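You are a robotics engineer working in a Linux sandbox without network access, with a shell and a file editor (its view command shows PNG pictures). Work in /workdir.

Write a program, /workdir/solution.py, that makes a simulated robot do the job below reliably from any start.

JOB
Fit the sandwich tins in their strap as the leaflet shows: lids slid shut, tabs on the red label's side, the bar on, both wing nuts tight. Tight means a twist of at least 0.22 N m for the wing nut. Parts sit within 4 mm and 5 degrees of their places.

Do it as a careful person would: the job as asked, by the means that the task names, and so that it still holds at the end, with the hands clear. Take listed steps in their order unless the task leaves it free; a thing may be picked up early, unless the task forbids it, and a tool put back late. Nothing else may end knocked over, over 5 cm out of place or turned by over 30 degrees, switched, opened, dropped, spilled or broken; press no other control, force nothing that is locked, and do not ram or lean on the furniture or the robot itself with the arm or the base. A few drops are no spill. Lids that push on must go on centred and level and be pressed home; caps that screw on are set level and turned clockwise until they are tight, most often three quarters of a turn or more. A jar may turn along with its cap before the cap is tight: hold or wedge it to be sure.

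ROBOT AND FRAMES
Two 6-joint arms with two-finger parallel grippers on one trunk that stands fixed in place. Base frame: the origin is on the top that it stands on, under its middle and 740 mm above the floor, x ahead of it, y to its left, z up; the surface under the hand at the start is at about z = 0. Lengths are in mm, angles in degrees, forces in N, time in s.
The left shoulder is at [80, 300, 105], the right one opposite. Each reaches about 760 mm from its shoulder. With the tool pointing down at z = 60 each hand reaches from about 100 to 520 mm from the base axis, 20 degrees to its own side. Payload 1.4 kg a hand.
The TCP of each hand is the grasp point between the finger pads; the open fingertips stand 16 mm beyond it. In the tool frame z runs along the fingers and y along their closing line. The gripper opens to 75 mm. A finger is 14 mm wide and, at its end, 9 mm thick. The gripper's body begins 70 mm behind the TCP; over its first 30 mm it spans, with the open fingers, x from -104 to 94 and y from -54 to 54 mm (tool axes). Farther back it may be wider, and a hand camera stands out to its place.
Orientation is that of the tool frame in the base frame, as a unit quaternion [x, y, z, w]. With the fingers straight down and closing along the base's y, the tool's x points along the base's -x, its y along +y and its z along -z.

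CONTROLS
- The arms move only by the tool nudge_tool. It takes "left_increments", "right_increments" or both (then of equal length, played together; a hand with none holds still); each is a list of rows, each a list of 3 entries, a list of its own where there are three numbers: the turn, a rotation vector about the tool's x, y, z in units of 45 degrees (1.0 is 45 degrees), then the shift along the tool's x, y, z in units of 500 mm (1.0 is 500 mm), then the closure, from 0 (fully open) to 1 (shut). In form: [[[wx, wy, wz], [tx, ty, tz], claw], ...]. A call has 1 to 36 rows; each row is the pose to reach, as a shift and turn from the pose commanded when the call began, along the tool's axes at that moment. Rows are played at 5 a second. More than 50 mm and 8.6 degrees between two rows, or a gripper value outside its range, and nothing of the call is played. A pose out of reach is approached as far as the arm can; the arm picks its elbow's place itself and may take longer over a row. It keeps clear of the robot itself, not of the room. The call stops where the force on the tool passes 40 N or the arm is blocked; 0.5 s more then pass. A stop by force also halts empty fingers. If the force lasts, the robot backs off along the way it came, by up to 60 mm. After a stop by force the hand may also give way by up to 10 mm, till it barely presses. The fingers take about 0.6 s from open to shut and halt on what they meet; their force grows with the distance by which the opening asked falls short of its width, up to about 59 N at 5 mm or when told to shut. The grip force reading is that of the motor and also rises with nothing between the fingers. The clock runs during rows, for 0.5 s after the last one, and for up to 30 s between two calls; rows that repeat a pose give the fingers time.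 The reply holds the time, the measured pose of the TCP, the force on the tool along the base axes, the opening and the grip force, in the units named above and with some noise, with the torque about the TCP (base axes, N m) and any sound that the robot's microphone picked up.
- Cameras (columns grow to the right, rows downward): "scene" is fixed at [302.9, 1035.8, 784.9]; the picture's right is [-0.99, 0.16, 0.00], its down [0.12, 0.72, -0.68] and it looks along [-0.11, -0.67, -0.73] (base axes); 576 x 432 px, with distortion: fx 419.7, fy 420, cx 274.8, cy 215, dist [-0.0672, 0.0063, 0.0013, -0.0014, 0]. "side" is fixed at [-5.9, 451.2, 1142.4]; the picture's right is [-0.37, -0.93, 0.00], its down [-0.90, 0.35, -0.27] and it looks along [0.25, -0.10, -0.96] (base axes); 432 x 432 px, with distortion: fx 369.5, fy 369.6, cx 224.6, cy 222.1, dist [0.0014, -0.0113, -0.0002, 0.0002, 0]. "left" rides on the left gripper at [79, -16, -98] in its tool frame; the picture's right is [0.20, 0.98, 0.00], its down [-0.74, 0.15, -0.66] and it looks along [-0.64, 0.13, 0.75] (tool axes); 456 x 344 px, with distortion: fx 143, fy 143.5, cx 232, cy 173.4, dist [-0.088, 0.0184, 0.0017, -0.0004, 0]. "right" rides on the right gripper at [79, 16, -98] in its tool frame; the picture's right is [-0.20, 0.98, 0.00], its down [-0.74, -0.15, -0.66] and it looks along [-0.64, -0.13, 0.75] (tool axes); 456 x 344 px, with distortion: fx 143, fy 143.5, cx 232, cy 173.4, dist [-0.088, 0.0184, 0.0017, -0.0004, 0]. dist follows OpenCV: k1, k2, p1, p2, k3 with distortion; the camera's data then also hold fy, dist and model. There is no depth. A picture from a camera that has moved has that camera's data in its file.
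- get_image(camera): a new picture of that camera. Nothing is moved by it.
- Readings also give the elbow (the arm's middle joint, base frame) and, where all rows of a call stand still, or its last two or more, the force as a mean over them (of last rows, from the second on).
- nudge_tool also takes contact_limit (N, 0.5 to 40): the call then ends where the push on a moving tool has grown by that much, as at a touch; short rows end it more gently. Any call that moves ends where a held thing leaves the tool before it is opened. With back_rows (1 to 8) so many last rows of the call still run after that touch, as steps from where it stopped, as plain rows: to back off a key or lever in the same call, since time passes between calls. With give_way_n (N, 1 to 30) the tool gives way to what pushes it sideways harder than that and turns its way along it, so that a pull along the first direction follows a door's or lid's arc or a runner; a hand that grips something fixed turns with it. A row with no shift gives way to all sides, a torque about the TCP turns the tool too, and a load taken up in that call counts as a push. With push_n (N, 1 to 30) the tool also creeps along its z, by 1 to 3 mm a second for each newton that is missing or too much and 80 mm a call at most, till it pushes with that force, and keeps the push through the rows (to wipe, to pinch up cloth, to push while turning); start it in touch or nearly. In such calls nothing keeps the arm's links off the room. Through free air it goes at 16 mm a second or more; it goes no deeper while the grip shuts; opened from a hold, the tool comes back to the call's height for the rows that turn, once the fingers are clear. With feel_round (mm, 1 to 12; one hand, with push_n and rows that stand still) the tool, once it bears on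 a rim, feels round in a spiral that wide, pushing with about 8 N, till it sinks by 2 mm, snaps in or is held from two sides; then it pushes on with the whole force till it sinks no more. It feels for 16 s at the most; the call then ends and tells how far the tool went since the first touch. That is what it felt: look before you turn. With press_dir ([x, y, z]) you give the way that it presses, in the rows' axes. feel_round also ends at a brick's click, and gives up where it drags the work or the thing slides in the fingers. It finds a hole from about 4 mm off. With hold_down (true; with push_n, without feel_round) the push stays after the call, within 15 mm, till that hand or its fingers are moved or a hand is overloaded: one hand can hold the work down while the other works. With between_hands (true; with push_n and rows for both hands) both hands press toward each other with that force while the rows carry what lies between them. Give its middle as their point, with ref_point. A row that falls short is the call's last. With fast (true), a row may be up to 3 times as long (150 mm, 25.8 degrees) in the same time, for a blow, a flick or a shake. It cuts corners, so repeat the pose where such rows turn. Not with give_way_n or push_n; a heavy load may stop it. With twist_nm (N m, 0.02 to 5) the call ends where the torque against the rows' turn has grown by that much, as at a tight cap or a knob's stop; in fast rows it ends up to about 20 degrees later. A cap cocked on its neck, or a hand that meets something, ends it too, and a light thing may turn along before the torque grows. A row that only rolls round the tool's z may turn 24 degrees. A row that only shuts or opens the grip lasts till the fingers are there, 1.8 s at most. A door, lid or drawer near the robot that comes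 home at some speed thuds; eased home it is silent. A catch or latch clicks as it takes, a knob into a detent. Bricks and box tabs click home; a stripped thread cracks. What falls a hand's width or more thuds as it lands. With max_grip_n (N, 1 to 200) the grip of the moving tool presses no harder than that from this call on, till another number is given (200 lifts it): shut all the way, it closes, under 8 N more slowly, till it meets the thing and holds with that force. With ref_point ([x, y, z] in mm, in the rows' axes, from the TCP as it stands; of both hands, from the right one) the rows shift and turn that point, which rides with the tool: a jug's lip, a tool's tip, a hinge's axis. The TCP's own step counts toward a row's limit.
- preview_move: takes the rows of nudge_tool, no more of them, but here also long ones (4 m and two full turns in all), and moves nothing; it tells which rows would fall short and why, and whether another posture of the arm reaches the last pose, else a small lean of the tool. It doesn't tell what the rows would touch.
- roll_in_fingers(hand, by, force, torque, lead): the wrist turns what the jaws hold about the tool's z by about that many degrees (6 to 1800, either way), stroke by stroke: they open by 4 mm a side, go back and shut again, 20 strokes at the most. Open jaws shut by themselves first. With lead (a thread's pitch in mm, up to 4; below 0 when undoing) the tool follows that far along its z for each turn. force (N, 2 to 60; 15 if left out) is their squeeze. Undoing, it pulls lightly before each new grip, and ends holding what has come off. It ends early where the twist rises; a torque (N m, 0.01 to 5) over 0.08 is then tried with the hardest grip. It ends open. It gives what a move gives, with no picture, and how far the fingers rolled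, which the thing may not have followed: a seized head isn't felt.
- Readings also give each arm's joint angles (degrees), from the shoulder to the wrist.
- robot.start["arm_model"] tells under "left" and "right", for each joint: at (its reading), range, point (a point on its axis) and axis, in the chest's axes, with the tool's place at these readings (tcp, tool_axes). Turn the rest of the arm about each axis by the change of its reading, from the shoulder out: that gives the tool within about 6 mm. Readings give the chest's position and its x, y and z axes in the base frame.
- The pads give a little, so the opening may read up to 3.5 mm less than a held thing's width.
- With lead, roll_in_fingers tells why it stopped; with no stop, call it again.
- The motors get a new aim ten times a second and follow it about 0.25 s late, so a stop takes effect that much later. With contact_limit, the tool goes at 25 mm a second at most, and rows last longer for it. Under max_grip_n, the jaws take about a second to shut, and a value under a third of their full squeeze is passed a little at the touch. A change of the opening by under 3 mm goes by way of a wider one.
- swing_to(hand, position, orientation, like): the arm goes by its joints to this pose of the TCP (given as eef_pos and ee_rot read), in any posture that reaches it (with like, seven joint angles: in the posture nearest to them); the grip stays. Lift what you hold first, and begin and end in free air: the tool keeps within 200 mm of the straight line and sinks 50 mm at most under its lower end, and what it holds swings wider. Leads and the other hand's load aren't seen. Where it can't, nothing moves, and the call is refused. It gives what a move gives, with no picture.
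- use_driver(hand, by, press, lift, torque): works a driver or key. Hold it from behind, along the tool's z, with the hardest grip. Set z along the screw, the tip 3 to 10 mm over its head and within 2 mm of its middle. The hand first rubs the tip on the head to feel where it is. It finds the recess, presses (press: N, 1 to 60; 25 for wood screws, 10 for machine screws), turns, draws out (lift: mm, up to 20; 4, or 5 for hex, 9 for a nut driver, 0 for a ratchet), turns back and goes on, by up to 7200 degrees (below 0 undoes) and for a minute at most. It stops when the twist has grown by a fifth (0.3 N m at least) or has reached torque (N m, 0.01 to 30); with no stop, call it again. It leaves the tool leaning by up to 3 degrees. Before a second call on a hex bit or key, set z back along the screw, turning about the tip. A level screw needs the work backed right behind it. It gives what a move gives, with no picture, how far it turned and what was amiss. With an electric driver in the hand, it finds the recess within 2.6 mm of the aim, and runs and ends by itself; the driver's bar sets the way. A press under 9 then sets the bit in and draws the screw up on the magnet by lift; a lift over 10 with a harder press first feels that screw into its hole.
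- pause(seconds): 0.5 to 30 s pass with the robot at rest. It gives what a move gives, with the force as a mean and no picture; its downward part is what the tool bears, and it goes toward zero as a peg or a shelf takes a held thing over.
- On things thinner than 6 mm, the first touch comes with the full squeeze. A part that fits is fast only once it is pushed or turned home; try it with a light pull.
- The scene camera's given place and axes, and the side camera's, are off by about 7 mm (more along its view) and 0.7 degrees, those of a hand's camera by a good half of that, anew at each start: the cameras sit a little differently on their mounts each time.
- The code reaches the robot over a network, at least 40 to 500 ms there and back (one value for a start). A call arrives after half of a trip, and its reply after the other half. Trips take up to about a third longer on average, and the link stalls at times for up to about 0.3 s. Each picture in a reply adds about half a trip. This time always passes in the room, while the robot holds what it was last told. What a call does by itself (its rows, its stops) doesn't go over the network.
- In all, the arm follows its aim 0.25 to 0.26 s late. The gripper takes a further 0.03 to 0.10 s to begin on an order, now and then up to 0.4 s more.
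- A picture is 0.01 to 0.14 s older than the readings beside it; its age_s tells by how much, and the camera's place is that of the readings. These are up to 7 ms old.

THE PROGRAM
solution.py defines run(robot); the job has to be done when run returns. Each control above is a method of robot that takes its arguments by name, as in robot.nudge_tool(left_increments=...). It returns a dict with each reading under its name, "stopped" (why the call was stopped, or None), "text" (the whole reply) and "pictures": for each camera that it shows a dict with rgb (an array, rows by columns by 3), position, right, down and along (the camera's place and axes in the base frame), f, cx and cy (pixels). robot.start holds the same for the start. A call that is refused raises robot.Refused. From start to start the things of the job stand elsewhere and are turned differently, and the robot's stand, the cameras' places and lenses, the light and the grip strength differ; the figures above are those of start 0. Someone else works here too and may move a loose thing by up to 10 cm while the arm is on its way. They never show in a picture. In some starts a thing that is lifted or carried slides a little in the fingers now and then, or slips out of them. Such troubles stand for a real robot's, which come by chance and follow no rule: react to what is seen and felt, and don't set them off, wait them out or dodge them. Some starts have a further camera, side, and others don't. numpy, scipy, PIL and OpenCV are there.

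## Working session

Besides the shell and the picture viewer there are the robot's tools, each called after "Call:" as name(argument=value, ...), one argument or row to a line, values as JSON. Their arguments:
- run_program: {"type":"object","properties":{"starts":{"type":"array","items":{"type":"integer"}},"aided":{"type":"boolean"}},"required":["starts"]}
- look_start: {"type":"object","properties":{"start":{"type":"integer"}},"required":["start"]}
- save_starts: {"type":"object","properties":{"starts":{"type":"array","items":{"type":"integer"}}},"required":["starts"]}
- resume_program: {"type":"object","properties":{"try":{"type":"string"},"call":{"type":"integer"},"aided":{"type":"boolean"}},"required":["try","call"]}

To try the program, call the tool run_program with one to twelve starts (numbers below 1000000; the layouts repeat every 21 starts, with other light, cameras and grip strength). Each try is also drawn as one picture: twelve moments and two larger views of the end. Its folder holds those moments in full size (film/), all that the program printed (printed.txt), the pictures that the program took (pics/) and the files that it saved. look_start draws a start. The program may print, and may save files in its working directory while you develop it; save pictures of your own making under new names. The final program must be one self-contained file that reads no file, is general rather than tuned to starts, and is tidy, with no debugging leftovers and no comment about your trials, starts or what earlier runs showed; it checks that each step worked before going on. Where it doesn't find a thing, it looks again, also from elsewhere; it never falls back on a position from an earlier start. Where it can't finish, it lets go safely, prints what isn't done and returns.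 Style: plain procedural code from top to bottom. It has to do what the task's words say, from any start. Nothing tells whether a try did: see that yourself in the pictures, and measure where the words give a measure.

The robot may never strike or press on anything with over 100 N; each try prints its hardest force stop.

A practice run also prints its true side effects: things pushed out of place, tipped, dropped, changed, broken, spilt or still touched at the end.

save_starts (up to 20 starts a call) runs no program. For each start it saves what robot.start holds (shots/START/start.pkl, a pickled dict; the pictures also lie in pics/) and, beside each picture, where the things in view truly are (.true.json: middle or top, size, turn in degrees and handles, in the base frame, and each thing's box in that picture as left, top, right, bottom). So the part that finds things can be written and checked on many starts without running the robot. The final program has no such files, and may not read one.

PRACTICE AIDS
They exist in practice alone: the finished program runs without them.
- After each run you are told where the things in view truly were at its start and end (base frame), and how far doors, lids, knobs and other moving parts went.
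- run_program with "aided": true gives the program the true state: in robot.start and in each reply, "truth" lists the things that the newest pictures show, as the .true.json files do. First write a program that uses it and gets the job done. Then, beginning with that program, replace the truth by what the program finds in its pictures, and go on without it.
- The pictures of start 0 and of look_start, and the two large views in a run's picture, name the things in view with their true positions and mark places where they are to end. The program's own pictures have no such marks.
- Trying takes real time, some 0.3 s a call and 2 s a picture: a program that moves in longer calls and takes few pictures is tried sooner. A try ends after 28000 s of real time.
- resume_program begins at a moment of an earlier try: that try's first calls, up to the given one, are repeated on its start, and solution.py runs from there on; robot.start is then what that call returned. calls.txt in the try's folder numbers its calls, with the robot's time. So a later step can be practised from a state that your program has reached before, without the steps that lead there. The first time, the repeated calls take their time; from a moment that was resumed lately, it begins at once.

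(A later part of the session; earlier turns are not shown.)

```bash
cd /workdir; cat /tmp/bash_jobs.1000/b1d9802f5d7d/rc 2>/dev/null; ps aux | grep -v grep | grep python; cat dev/o1.txt; echo ----; cat dev/o2.txt; wc -l src/*.py; cat dev/t11.py
```

```text
 0 b373:10 XXX no way to take hold of a nut XXX no way to take hold of a nut 55.1
 1 b380:10 XXX no way to take hold of a nut XXX no way to take hold of a nut 75.7
 2 b381:10 XXX no way to take hold of a nut 40.6
 3 b372:10 XXX no way to take hold of a nut XXX no way to take hold of a nut 85.1
 4 b374:10 XXX no way to take hold of a nut XXX no way to take hold of a nut 78.0
 5 b372:10 XXX no way to take hold of a nut XXX no way to take hold of a nut 50.3
 6 b381:10 XXX no way to take hold of a nut XXX no way to take hold of a nut 84.3
 7 b368:10 XXX no way to take hold of a nut XXX no way to take hold of a nut 57.4
----
12 b366:10 XXX no way to take hold of a nut XXX no way to take hold of a nut 81.9
13 b456:10 XXX no way to take hold of a nut XXX no way to take hold of a nut 82.8
14 b368:10 XXX no way to take hold of a nut XXX no way to take hold of a nut 72.6
15 b482:10 XXX no way to take hold of a nut XXX no way to take hold of a nut 74.9
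16 b380:10 XXX no way to take hold of a nut XXX no way to take hold of a nut 91.0
17 b365:10 XXX no way to take hold of a nut XXX no way to take hold of a nut 72.4
18 b381:10 XXX no way to take hold of a nut XXX no way to take hold of a nut 91.9
  252 src/a_base.py
  286 src/b_see.py
  185 src/c_find.py
  132 src/d_room.py
  130 src/e_move.py
  278 src/f_handle.py
  233 src/g_steps.py
   48 src/h_run.py
 1544 total
from t9 import *
for s in map(int,sys.argv[1:]):
    stage(s); line='%2d'%s; t0=time.time(); st=S['strap']
    for t,p in zip(known('tin'),POCKETS): put(t,st,shift(0,p,2),np.zeros(6))
    for t,p in zip(known('lid'),known('tin')): put(t,p,shift(z=LID_SEAT),np.zeros(6))
    bar=known('bar')[0]
    if abs(off_by(bar, place_of(st))[5])>90: bar['pose']=bar['pose']@turn(Z,180)
    try: line+=desc(bar,*plan_pick(bar,lambda h:[on(st,0,0,z)@h for z in(87,52)]))
    except Trouble: line+=' XXX'
    put(bar,st,shift(z=POST_TOP),np.zeros(6))
    for stud,t in zip(STUDS,sorted(known('nut'),key=rad)):
        try:
            line+=desc(t,*plan_pick(t,lambda h:[over_stud(stud,z,0,h) for z in(87,67)]))
            l,g=plan_strokes(t,stud); line+=' [%d %d]'%(l,g[0]['cost'])
        except Trouble as e: line+=' XXX '+str(e)
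        put(t,st,shift(0,stud,60),np.zeros(6))
    print(line,'%.1f'%(time.time()-t0),flush=True)
T=over_stud(180,70,33,across_hub(20)['held']); print(roll_at(180,T),joints_for(T)); T=over_stud(180,70,0,across_wings(20)['held']); print(roll_at(180,T),joints_for(T))
```

```bash
kill -- -$(cat /tmp/bash_jobs.1000/b1d9802f5d7d/pid); cd /workdir; cat src/a_base.py src/b_see.py
```

```text
"""Fit four sandwich tins in their strap: tins, sliding lids, locking bar, wing nuts.

The left arm does the work and its hand camera does the seeing. Models of the parts are
fitted to the edges in each picture, and one Kalman filter keeps the poses of all parts
together with the errors of the arm's readings. Lengths are in mm, angles in degrees,
poses are 4 x 4 matrices. The strap, the tins and the lids share their axes: x is the way
that a lid slides on (away from the red label), y runs along the strap and z is up.
"""
from itertools import product

import cv2
import numpy as np
from scipy.spatial import ConvexHull
from scipy.spatial.transform import Rotation

S = {}  # what is known during a run: the robot, its readings, the things and their errors


# ---------------------------------------------------------------- poses

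X, Y, Z = 0, 1, 2


def shift(x=0.0, y=0.0, z=0.0):
    pose = np.eye(4)
    pose[:3, 3] = x, y, z
    return pose


def turn(axis, angle):
    pose = np.eye(4)
    i, j = (axis + 1) % 3, (axis + 2) % 3
    pose[i, i] = pose[j, j] = np.cos(np.radians(angle))
    pose[j, i] = np.sin(np.radians(angle))
    pose[i, j] = -pose[j, i]
    return pose


def frame(position, axes):
    pose = shift(*position)
    pose[:3, :3] = axes
    return pose


def inverse(pose):
    return frame(-pose[:3, :3].T @ pose[:3, 3], pose[:3, :3].T)


def carry(pose, points):
    return np.asarray(points, float) @ pose[:3, :3].T + pose[:3, 3]


def twist(step):
    """The pose made of a shift (first three numbers) and a rotation vector (last three)."""
    return frame(step[:3], Rotation.from_rotvec(np.radians(step[3:])).as_matrix())


def step_between(a, b):
    """The twist that leads from pose a to pose b, in the axes of a."""
    pose = inverse(a) @ b
    return np.r_[pose[:3, 3], np.degrees(Rotation.from_matrix(pose[:3, :3]).as_rotvec())]


def gap_between(a, b):
    step = step_between(a, b)
    return np.linalg.norm(step[:3]), np.linalg.norm(step[3:])


def adjoint(pose):
    """Takes a small twist in the axes of the pose to the axes in which the pose is given."""
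    axes = pose[:3, :3]
    lever = np.radians(np.cross(pose[:3, 3], axes.T).T)
    return np.block([[axes, lever], [np.zeros((3, 3)), axes]])


def heading(pose):
    return np.degrees(np.arctan2(pose[1, 0], pose[0, 0]))


def pointing(yaw, tilt=0.0):
    """Fingers down with the camera behind them, leaning out by tilt toward the heading yaw."""
    return turn(Z, yaw) @ turn(Y, 180 - tilt)


# ---------------------------------------------------------------- the left arm

FOOT = shift(60, 300, 0)
UPPER_ARM, FOREARM, BEND = 264.0, 252.25, 13.76
WRIST_TO_TOOL = shift(44, 0, 166.3)
MOUNT = twist([78.5, -16.2, -97.5, -34.35, -27.89, 74.75])
JOINT_RANGE = np.array([[-148, -88, 22, -88, 2, -118], [173, 118, 175, 88, 178, 118]])

# The arm's unknowns: the zeros of its joints, their play, its stand (height, two leans) and its sag.
ZEROS, PLAY, STAND, SAG = slice(0, 6), slice(6, 12), slice(12, 15), slice(15, 17)
ARM_SPREAD = np.r_[0, 2, 2, 3, 2.5, 2.5, np.full(6, 0.2), 6, 0.4, 0.8, 0.6, 0.6]


def links(joints):
    """Poses of the shoulder, the elbow, the wrist and the tool."""
    shoulder = FOOT @ turn(Z, -joints[0]) @ shift(20, 0, 105) @ turn(Y, joints[1])
    elbow = shoulder @ shift(z=UPPER_ARM) @ turn(Y, joints[2] - BEND)
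    wrist = elbow @ shift(z=FOREARM) @ turn(Y, joints[3] + BEND)
    tool = wrist @ shift(z=74) @ turn(X, 90 - joints[4]) @ turn(Z, -joints[5]) @ WRIST_TO_TOOL
    return shoulder, elbow, wrist, tool


def solve_joints(tool):
    """Joint angles of a faultless arm for this pose; beyond its reach, those with a straight elbow."""
    wrist = inverse(FOOT) @ tool @ inverse(WRIST_TO_TOOL)
    azimuth = np.degrees(np.arctan2(wrist[1, 3], wrist[0, 3]))
    wrist = turn(Z, -azimuth) @ wrist
    side = np.degrees(np.arcsin(np.clip(wrist[1, 2], -1, 1)))
    pitch = np.degrees(np.arctan2(wrist[0, 2], wrist[2, 2])) % 360
    out = wrist[0, 3] - 20 - 74 * np.sin(np.radians(pitch))
    up = wrist[2, 3] - 105 - 74 * np.cos(np.radians(pitch))
    fold = np.arccos(np.clip((out**2 + up**2 - UPPER_ARM**2 - FOREARM**2) / (2 * UPPER_ARM * FOREARM), -1, 1))
    lean = np.degrees(np.arctan2(out, up) - np.arctan2(FOREARM * np.sin(fold), UPPER_ARM + FOREARM * np.cos(fold)))
    elbow = np.degrees(fold) + BEND
    roll = heading(turn(X, side) @ turn(Y, -pitch) @ wrist)
    return np.array([-azimuth, lean, elbow, pitch - lean - elbow, 90 + side, -roll])


def joint_errors(joints, arm):
    upper, fore = np.sin(np.radians([joints[1], joints[1] + joints[2] - BEND]))
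    return arm[ZEROS] + arm[PLAY] + np.r_[0, arm[SAG] * [upper + fore - 1, fore - 1], 0, 0, 0]


def stand(arm):
    height, roll, pitch = arm[STAND]
    return FOOT @ shift(z=height) @ turn(X, roll) @ turn(Y, pitch) @ inverse(FOOT)


def tool_at(joints, arm=None):
    """Where the tool truly is when the joints read so."""
    arm = S["arm"] if arm is None else arm
    return stand(arm) @ links(joints + joint_errors(joints, arm))[3]


def joints_for(tool):
    """What the joints read when the tool truly has this pose."""
    true = solve_joints(inverse(stand(S["arm"])) @ tool)
    return true - joint_errors(true - S["arm"][ZEROS], S["arm"])


def joint_room(tool):
    """Degrees left to the nearest end of a joint's range; below zero the pose is out of reach."""
    joints = joints_for(tool)
    return min((joints - JOINT_RANGE[0]).min(), (JOINT_RANGE[1] - joints).min())


# ---------------------------------------------------------------- shapes

WOOD, DARK, RED, BRASS, GREY, BLUE, STEEL, BLACK = range(8)
POCKETS = (-123, -41, 41, 123)
STUDS = (-180, 180)
STUD_TOP, POST_TOP, BAR_THICKNESS = 77.0, 52.4, 8.0
TIN_SEAT, TIN_HEIGHT, LID_SEAT, REST_TOP = 2.0, 48.0, 43.3, 14.0

# Which way brightness, redness and blueness change across an edge from one paint to another.
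CONTRAST = np.zeros((8, 8, 3))
for darker, lighter, change in [
        (DARK, WOOD, (1, .5, -.5)), (BLACK, WOOD, (1, .5, -.5)), (GREY, WOOD, (0, .6, -1)), (DARK, GREY, (1, 0, 0)),
        (WOOD, RED, (-.3, 1, 0)), (DARK, RED, (0, 1, 0)), (GREY, RED, (-.3, 1, 0)),
        (WOOD, BRASS, (-.4, .3, -1)), (DARK, BRASS, (0, .5, -1)), (GREY, BRASS, (-.3, .5, -1)),
        (WOOD, BLUE, (-.5, -1, 1)), (DARK, BLUE, (0, -1, 1)), (GREY, BLUE, (-.5, -1, 1)), (BRASS, BLUE, (0, -1, 1))]:
    CONTRAST[darker, lighter] = change
    CONTRAST[lighter, darker] = np.negative(change)


def box(x0, x1, y0, y1, z0, z1):
    return list(product((x0, x1), (y0, y1), (z0, z1)))


def rod(y, *rings):
    angles = np.radians(np.arange(0, 360, 22.5))
    return [(radius * np.cos(a), y + radius * np.sin(a), z) for radius, z in rings for a in angles]


def rounded(length, width, z):
    return [(a * (length - u), b * (width - v), z)
            for a, b in product((-1, 1), repeat=2) for u, v in ((0, 2.8), (.85, .85), (2.8, 0))]


def make_shape(pieces, spacing=1.5):
    """Convex pieces (corners, paint) as solids, with points strung along all of their edges."""
    solids, strung = [], []
    for corners, paint in pieces:
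        corners = np.array(corners, float)
        hull = ConvexHull(corners)
        middle = corners.mean(0)
        solids.append(dict(planes=np.unique(hull.equations.round(6), axis=0), paint=paint, middle=middle,
                           radius=np.linalg.norm(corners - middle, axis=1).max()))
        for face, corner in product(range(len(hull.simplices)), range(3)):
            other = hull.neighbors[face, corner]
            normals = hull.equations[[face, other], :3]
            if other > face and normals[0] @ normals[1] < .99999:
                a, b = corners[np.delete(hull.simplices[face], corner)]
                count = int(np.ceil(np.linalg.norm(b - a) / spacing))
                points = a + np.outer(np.arange(count) + .5, b - a) / count
                strung.append(np.c_[points, np.tile(np.r_[(b - a) / count, normals.ravel()], (count, 1))])
    points, along, normal_a, normal_b = np.split(np.vstack(strung), 4, axis=1)
    return dict(solids=solids, points=points, along=along, normals=(normal_a, normal_b))


def strap_pieces():
    pieces = [(box(-53.8, -49.6, -45, 45, 2.5, 23.4), RED)]
    for s in (-1, 1):
        pieces += [(box(s * 49.9, s * 52.7, -192, 192, 0, 22.7), DARK),
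                   (box(s * 21.7, s * 38.3, -192, 192, 0, TIN_SEAT), DARK),
                   (box(-49.9, 49.9, s * 168.1, s * 192, 2, 6), DARK),
                   (rod(s * 180, (6.9, 3), (6.9, POST_TOP)), DARK),
                   (rod(s * 180, (2.6, 50), (2.6, 75), (1.7, STUD_TOP)), STEEL)]
        pieces += [(box(-49.9, 49.9, y + s * 24, y + s * 26.6, 2, 19.9), DARK) for y in POCKETS]
    return pieces


def tin_pieces():
    pieces = [(rounded(47.3, 21.3, 0) + rounded(48.3, 22.3, 1.5) + rounded(50, 24.5, TIN_HEIGHT), BRASS)]
    for s in (-1, 1):
        lip = product((-1, 1), ((50, 23), (50, 26), (43, 28)), (45.5, TIN_HEIGHT))
        pieces.append(([(a * x, s * y, z) for a, (x, y), z in lip], BRASS))
    return pieces


def lid_pieces():
    pieces = [(box(-50, 50, -30.5, 30.5, 5.2, 7.5), GREY),
              (box(-47.3, -19.9, -1.9, 1.9, 6.5, 21) + box(-43.3, -23.9, -1.9, 1.9, 21, 25), RED),
              (box(-52, -50, -20, 20, 0, 7.5), GREY)]
    return pieces + [(box(-50, 40, s * 25.1, s * 30.5, 0, 6.2), GREY) for s in (-1, 1)]


def nut_pieces():
    wing = ((6, .5), (17.5, 10), (17.5, 18.4), (15, 21), (9, 18), (6, 8))
    wings = [([(x, s * y, z) for x in (-1.9, 1.9) for y, z in wing], STEEL) for s in (-1, 1)]
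    return wings + [(rod(0, (7.5, 0), (7.25, 8.4)), STEEL)]


def finger_pieces(width):
    pieces = []
    for s in (-1, 1):
        tip, knee, root, foot = (
            box(x0, x1, s * (width / 2 + y0), s * (width / 2 + y1), z, z) for x0, x1, y0, y1, z in (
                (-6.7, 6.5, 0, 2.3, 16), (-28.9, 6.5, .6, 7, -10.3), (-66.6, 5.6, 3.4, 25.3, -52.7),
                (-66.6, 5.6, 4, 22.8, -61.8)))
        pieces += [(tip + knee, BLACK), (knee + root + foot, BLACK)]
    return pieces + [(box(-45, 5.6, width / 2 - 34, width / 2 + 23.5, -68, -61.8), BLACK)]


SHAPES = dict(
    strap=make_shape(strap_pieces()), tin=make_shape(tin_pieces()), lid=make_shape(lid_pieces()),
    bar=make_shape([(box(-10.8, 10.8, -192, 192, 0, BAR_THICKNESS), BLUE)]), nut=make_shape(nut_pieces(), 1),
    gripper=make_shape([(box(-104, 6, -50, 50, -160, -66), BLACK)], 5))


# ---------------------------------------------------------------- the things and their errors

COUNTS = dict(strap=1, leaflet=1, tin=4, lid=4, bar=1, nut=2)
ON_TABLE = np.array([1, 1, 0, 0, 0, .6])  # the ways in which a thing that stands can be off
CREEP = .15 * ON_TABLE  # how far it may have gone from one picture to the next


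def set_up(robot):
    kinds = ["camera"] + [kind for kind, count in COUNTS.items() for _ in range(count)]
    things = [dict(kind=kind, parent=None, pose=None, drift=np.zeros(6), fit=None, done=False,
                   errors=slice(len(ARM_SPREAD) + 6 * i, len(ARM_SPREAD) + 6 * i + 6)) for i, kind in enumerate(kinds)]
    S.clear()
    S.update(robot=robot, hand=dict(kind="hand"), camera=things[0], strap=things[1], things=things[1:], grip=0.0,
             arm=np.zeros(len(ARM_SPREAD)), spread=np.diag(np.r_[ARM_SPREAD, np.zeros(6 * len(things))] ** 2))
    note_reply(robot.start)
    S.update(looked_from=S["joints"], aim=S["joints"], way=np.zeros(6), rests=[])
    put(S["camera"], S["hand"], MOUNT, (3, 3, 3, .4, .4, .4))


def read_pose(reply, hand="left"):
    return frame(reply[hand + "_eef_pos"], Rotation.from_quat(reply[hand + "_ee_rot"]).as_matrix())


def note_reply(reply):
    S.update(reply=reply, joints=solve_joints(read_pose(reply)), width=reply["left_grip_width"])


def root(thing):
    """The thing that stands on the table or is held and that carries this one."""
    return thing if thing["parent"] is None or thing["parent"] is S["hand"] else root(thing["parent"])


def known(*kinds):
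    return [t for t in S["things"] if root(t)["pose"] is not None and (not kinds or t["kind"] in kinds)]


def family(thing):
    return [t for t in known() if root(t) is thing]


def put(thing, parent, pose, spread, drift=0.0):
    """Note that a thing sits so on its parent (None is the table), give or take the spread."""
    errors = thing["errors"]
    thing.update(parent=parent, pose=pose, drift=np.zeros(6) + drift)
    S["spread"][errors, :] = S["spread"][:, errors] = 0
    doubt(thing, spread)


def doubt(thing, spread):
    """Widen a thing's spread; it is given in the thing's own axes or, if it is held, in the tool's."""
    axes = adjoint(inverse(thing["pose"])) if is_held(thing) else np.eye(6)
    S["spread"][thing["errors"], thing["errors"]] += axes @ np.diag(np.square(spread, dtype=float)) @ axes.T


def is_held(thing):
    return thing["parent"] is S["hand"] and thing is not S["camera"]


def place_of(thing):
    if thing is None:
        return np.eye(4)
    if thing is S["hand"]:
        return tool_at(S["joints"])
    return place_of(thing["parent"]) @ thing["pose"]


def sway(thing):
    """The twist of a thing, in the table's axes, for each of the filter's unknowns."""
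    rates = np.zeros((6, len(S["spread"])))
    if thing is S["hand"]:
        back = inverse(place_of(thing))
        for i, change in enumerate(np.eye(len(ARM_SPREAD)) * 1e-3):
            moved = tool_at(S["joints"], S["arm"] + change) @ back
            rates[:, i] = np.r_[moved[:3, 3], np.degrees(moved[[2, 0, 1], [1, 2, 0]])] * 1e3
    elif thing is not None:
        rates += sway(thing["parent"])
        rates[:, thing["errors"]] += adjoint(place_of(thing))
    return rates


def correct(change):
    S["arm"] = S["arm"] + change[:len(ARM_SPREAD)]
    for thing in [S["camera"]] + known():
        thing["pose"] = thing["pose"] @ twist(change[thing["errors"]])


def forget_play():
    """The joints' play changes as the arm moves."""
    kept = np.ones(len(S["spread"]))
    kept[PLAY] = .85 * np.exp(-np.abs(S["joints"] - S["looked_from"]).max() / 20)
    S["arm"] = S["arm"] * kept[:len(ARM_SPREAD)]
    S["spread"] = S["spread"] * np.outer(kept, kept)
    S["spread"][PLAY, PLAY] += np.diag((1 - kept[PLAY] ** 2) * ARM_SPREAD[PLAY] ** 2)
    S["looked_from"] = S["joints"]


# ---------------------------------------------------------------- fitting shapes to pictures

FIT_STAGES = ((12, (7, 5, 3.5, 2.5)), (6, (2.5, 1.8, 1.2)), (3, (1, .7)))  # px: reach, then blurs
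GOOD_FIT, ENOUGH_EDGE = .55, 8


def take_picture():
    picture = dict(S["robot"].get_image(camera="left")["pictures"]["left"])
    axes = Rotation.from_matrix(np.transpose([picture["right"], picture["down"], picture["along"]])).as_matrix()
    colours = cv2.cvtColor(np.float32(picture["rgb"]) / 255, cv2.COLOR_RGB2YCrCb) * np.float32([255, 400, 400])
    S["joints"] = solve_joints(frame(picture["position"], axes) @ inverse(MOUNT))
    picture.update(joints=S["joints"], fingers=make_shape(finger_pieces(S["width"]), 1),
                   colours=cv2.GaussianBlur(colours, (0, 0), .5))
    return picture


def project(picture, points):
    k1, k2, p1, p2 = picture["dist"][:4]
    depth = np.maximum(points[..., 2], 1.0)
    x, y = points[..., 0] / depth, points[..., 1] / depth
    r2 = x * x + y * y
    radial = 1 + k1 * r2 + k2 * r2 * r2
    return np.stack([picture["f"] * (x * radial + 2 * p1 * x * y + p2 * (r2 + 2 * x * x)) + picture["cx"],
                     picture["fy"] * (y * radial + 2 * p2 * x * y + p1 * (r2 + 2 * y * y)) + picture["cy"]], -1)


def in_picture(picture, points, border=4):
    pixels = project(picture, points)
    limit = np.array(picture["rgb"].shape[1::-1]) - 1 - border
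    return (points[..., 2] > 10) & ((pixels > border) & (pixels < limit)).all(-1)


def cast_rays(scene, rays):
    """Depth, paint and surface normal of what unit rays from the camera meet first."""
    depth, paint, normal = np.full(len(rays), 1e4), np.zeros(len(rays), int), np.zeros((len(rays), 3))
    for shape, pose in scene:
        eye = inverse(pose)[:3, 3]
        for solid in shape["solids"]:
            middle = carry(pose, solid["middle"])
            tangent = middle @ middle - solid["radius"] ** 2
            near = np.flatnonzero(rays @ middle > (np.sqrt(tangent) if tangent > 0 else -1e9))
            normals = solid["planes"][:, :3] @ pose[:3, :3].T
            slope = rays[near] @ normals.T + 1e-12
            meets = -(solid["planes"] @ np.r_[eye, 1]) / slope
            entries = np.where(slope < 0, meets, -1e9)
            entry = entries.max(1)
            hit = (0 < entry) & (entry < np.where(slope > 0, meets, 1e9).min(1)) & (entry < depth[near])
            depth[near[hit]], paint[near[hit]] = entry[hit], solid["paint"]
            normal[near[hit]] = normals[entries[hit].argmax(1)]
    return depth, paint, normal


def outline(picture, shape, pose):
    """Points about 3 px apart on the edges that face the camera, and their directions, in its axes."""
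    to_eye = inverse(pose)[:3, 3] - shape["points"]
    a, b = shape["normals"]
    faces_a, faces_b = (to_eye * a).sum(1) > 0, (to_eye * b).sum(1) > 0
    shown = (faces_a != faces_b) | (faces_a & ((a * b).sum(1) < .6))
    points, along = carry(pose, shape["points"][shown]), shape["along"][shown] @ pose[:3, :3].T
    inside = in_picture(picture, points)
    points, along = points[inside], along[inside]
    run = np.cumsum(np.linalg.norm(project(picture, points + along) - project(picture, points), axis=1))
    chosen = np.diff(run // 3, prepend=0) > 0
    return points[chosen], along[chosen]


def expected_edges(picture, things):
    """The edge points of these things that nothing hides, with what should show on their two sides."""
    view = inverse(place_of(S["camera"]))
    hand = view @ place_of(S["hand"])
    parts = {id(t): (SHAPES[t["kind"]], view @ place_of(t)) for t in known(*SHAPES)}
    parts[id(S["hand"])] = (picture["fingers"], hand)
    outlines = [outline(picture, *parts[id(t)]) for t in things]
    owner = np.repeat(np.arange(len(things)), [len(points) for points, _ in outlines])
    points, along = (np.vstack(part) for part in zip(*outlines))
    pixels = project(picture, points)
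    tangent = project(picture, points + .01 * along) - pixels
    across = tangent[:, ::-1] * (-1, 1) / np.linalg.norm(tangent, axis=1, keepdims=True)
    sideways = np.cross(points, along)
    sideways /= np.linalg.norm(sideways, axis=1, keepdims=True)
    gain = ((project(picture, points + .01 * sideways) - pixels) * across).sum(1, keepdims=True) / .01
    rays = np.vstack([points + offset * sideways / gain for offset in (-2.5, -.15, .15, 2.5)])
    scene = list(parts.values()) + [(SHAPES["gripper"], hand)]
    depth, paint, normal = cast_rays(scene, rays / np.linalg.norm(rays, axis=1, keepdims=True))
    depth, paint, normal = depth.reshape(4, -1), paint.reshape(4, -1), normal.reshape(4, -1, 3)
    changes = (paint[1:] != paint[:-1]) | ((paint[1:] != WOOD) & ((normal[1:] * normal[:-1]).sum(2) < .6))
    distance = np.linalg.norm(points, axis=1)
    seen = changes[1] & (np.abs(depth[1:3].min(0) - distance) < .6 + .008 * distance)
    weight = np.where(paint[1] != paint[2], 1, .25) * np.where(changes[0] | changes[2], .4, 1)
    rates = np.c_[sideways * gain, np.radians(np.cross(points, sideways * gain))]
    edges = dict(owner=owner, pixels=pixels, across=across, rates=rates, weight=weight,
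                 contrast=CONTRAST[paint[1], paint[2]])
    return {name: values[seen] for name, values in edges.items()}


def search_edges(picture, edges, reach):
    """Offsets and credit of the three strongest edges that the picture shows across each expected one."""
    offsets = np.arange(-reach - 1, reach + 1.1, .5)
    profile = 0
    for sidestep in (-1, 0, 1):
        start = edges["pixels"] + sidestep * edges["across"][:, ::-1] * (1, -1)
        path = np.float32(start[:, None] + offsets[:, None] * edges["across"][:, None])
        profile = profile + cv2.remap(picture["colours"], path, None, cv2.INTER_CUBIC, None, cv2.BORDER_REPLICATE) / 3
    change = profile[:, 2:] - profile[:, :-2]
    size = np.linalg.norm(change, axis=2) * np.where((change * edges["contrast"][:, None]).sum(2) >= 0, 1, .1)
    before, here, after = size[:, :-2], size[:, 1:-1], size[:, 2:]
    strength = np.where((here > before) & (here >= after), here, 0)
    place = offsets[2:-2] + .25 * (before - after) / np.minimum(before - 2 * here + after, -1e-6)
    best = np.argsort(-strength, 1)[:, :3]
    place, strength = np.take_along_axis(place, best, 1), np.take_along_axis(strength, best, 1)
    return np.clip(place, -reach, reach), np.minimum(strength / 12, 1) ** 2 * np.sqrt(strength / (strength[:, :1] + 1e-6))


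def fit_shapes(picture, things):
    """Correct the filter by the edges of these things. Gives the share of each one's edges that was
    found, or None for a thing that hardly shows."""
    prior, total = S["spread"], np.zeros(len(S["spread"]))
    for reach, blurs in FIT_STAGES:
        edges = expected_edges(picture, things)
        if not len(edges["owner"]):
            return [None] * len(things)
        place, credit = search_edges(picture, edges, reach)
        to_view, camera = adjoint(inverse(place_of(S["camera"]))), sway(S["camera"])
        rates = np.zeros((len(place), len(total)))
        for i, thing in enumerate(things):
            own = edges["owner"] == i
            rates[own] = edges["rates"][own] @ (to_view @ (sway(thing) - camera))
        unsure = np.maximum(1.5 * np.sqrt(np.abs(((rates @ prior) * rates).sum(1))), .7)
        change = np.zeros(len(total))
        for blur in np.repeat(blurs, 3):
            blur = np.minimum(blur, unsure)
            miss = place - (rates @ change)[:, None]
            likely = credit * np.exp(-.5 * (miss / blur[:, None]) ** 2)
            found = edges["weight"] * likely.sum(1) / (likely.sum(1) + .15)
            weighted = rates.T * (found / (2 * blur) ** 2)
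            after = np.linalg.solve(np.eye(len(total)) + prior @ (weighted @ rates), prior)
            target = (likely * miss).sum(1) / (likely.sum(1) + 1e-9) + rates @ (total + change)
            change = after @ (weighted @ target) - total
        correct(change)
        total += change
    S["spread"] = (after + after.T) / 2
    expected, found = (np.bincount(edges["owner"], w, len(things)) for w in (edges["weight"], found))
    return [f / e if e >= ENOUGH_EDGE else None for f, e in zip(found, expected)]


def remember():
    return S["arm"], S["spread"].copy(), [dict(t) for t in [S["camera"]] + S["things"]]


def recall(memory):
    S.update(arm=memory[0], spread=memory[1].copy())
    for thing, before in zip([S["camera"]] + S["things"], memory[2]):
        thing.update(before)


def match(picture, things=None):
    """Fit the things to a picture, leaving out those that are not where they are expected.
    Each one's "fit" then tells the share of its edges that was found, or is None if it hardly shows."""
    S["joints"] = picture["joints"]
    forget_play()
    things = things or known(*SHAPES)
    for thing in things:
        doubt(thing, thing["drift"])
    memory, shares = remember(), []
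    while things:
        fits = list(zip(things, fit_shapes(picture, things)))
        shares += fits
        missing = [share for _, share in fits if share is not None and share < GOOD_FIT]
        if not missing:
            break
        things = [t for t, share in fits if share is not None and share > min(min(missing) + .15, GOOD_FIT)]
        recall(memory)
    for thing, share in shares:
        thing["fit"] = share


def share_found(thing):
    """The mean fit of a thing and of what it carries."""
    return np.mean([t["fit"] for t in family(thing) or [thing] if t["fit"] is not None] or [0])


def fits(thing):
    return share_found(thing) >= GOOD_FIT


def is_astray(thing):
    """Whether a thing should show in the last picture and clearly does not."""
    return thing["fit"] is not None and share_found(thing) < GOOD_FIT - .12
```

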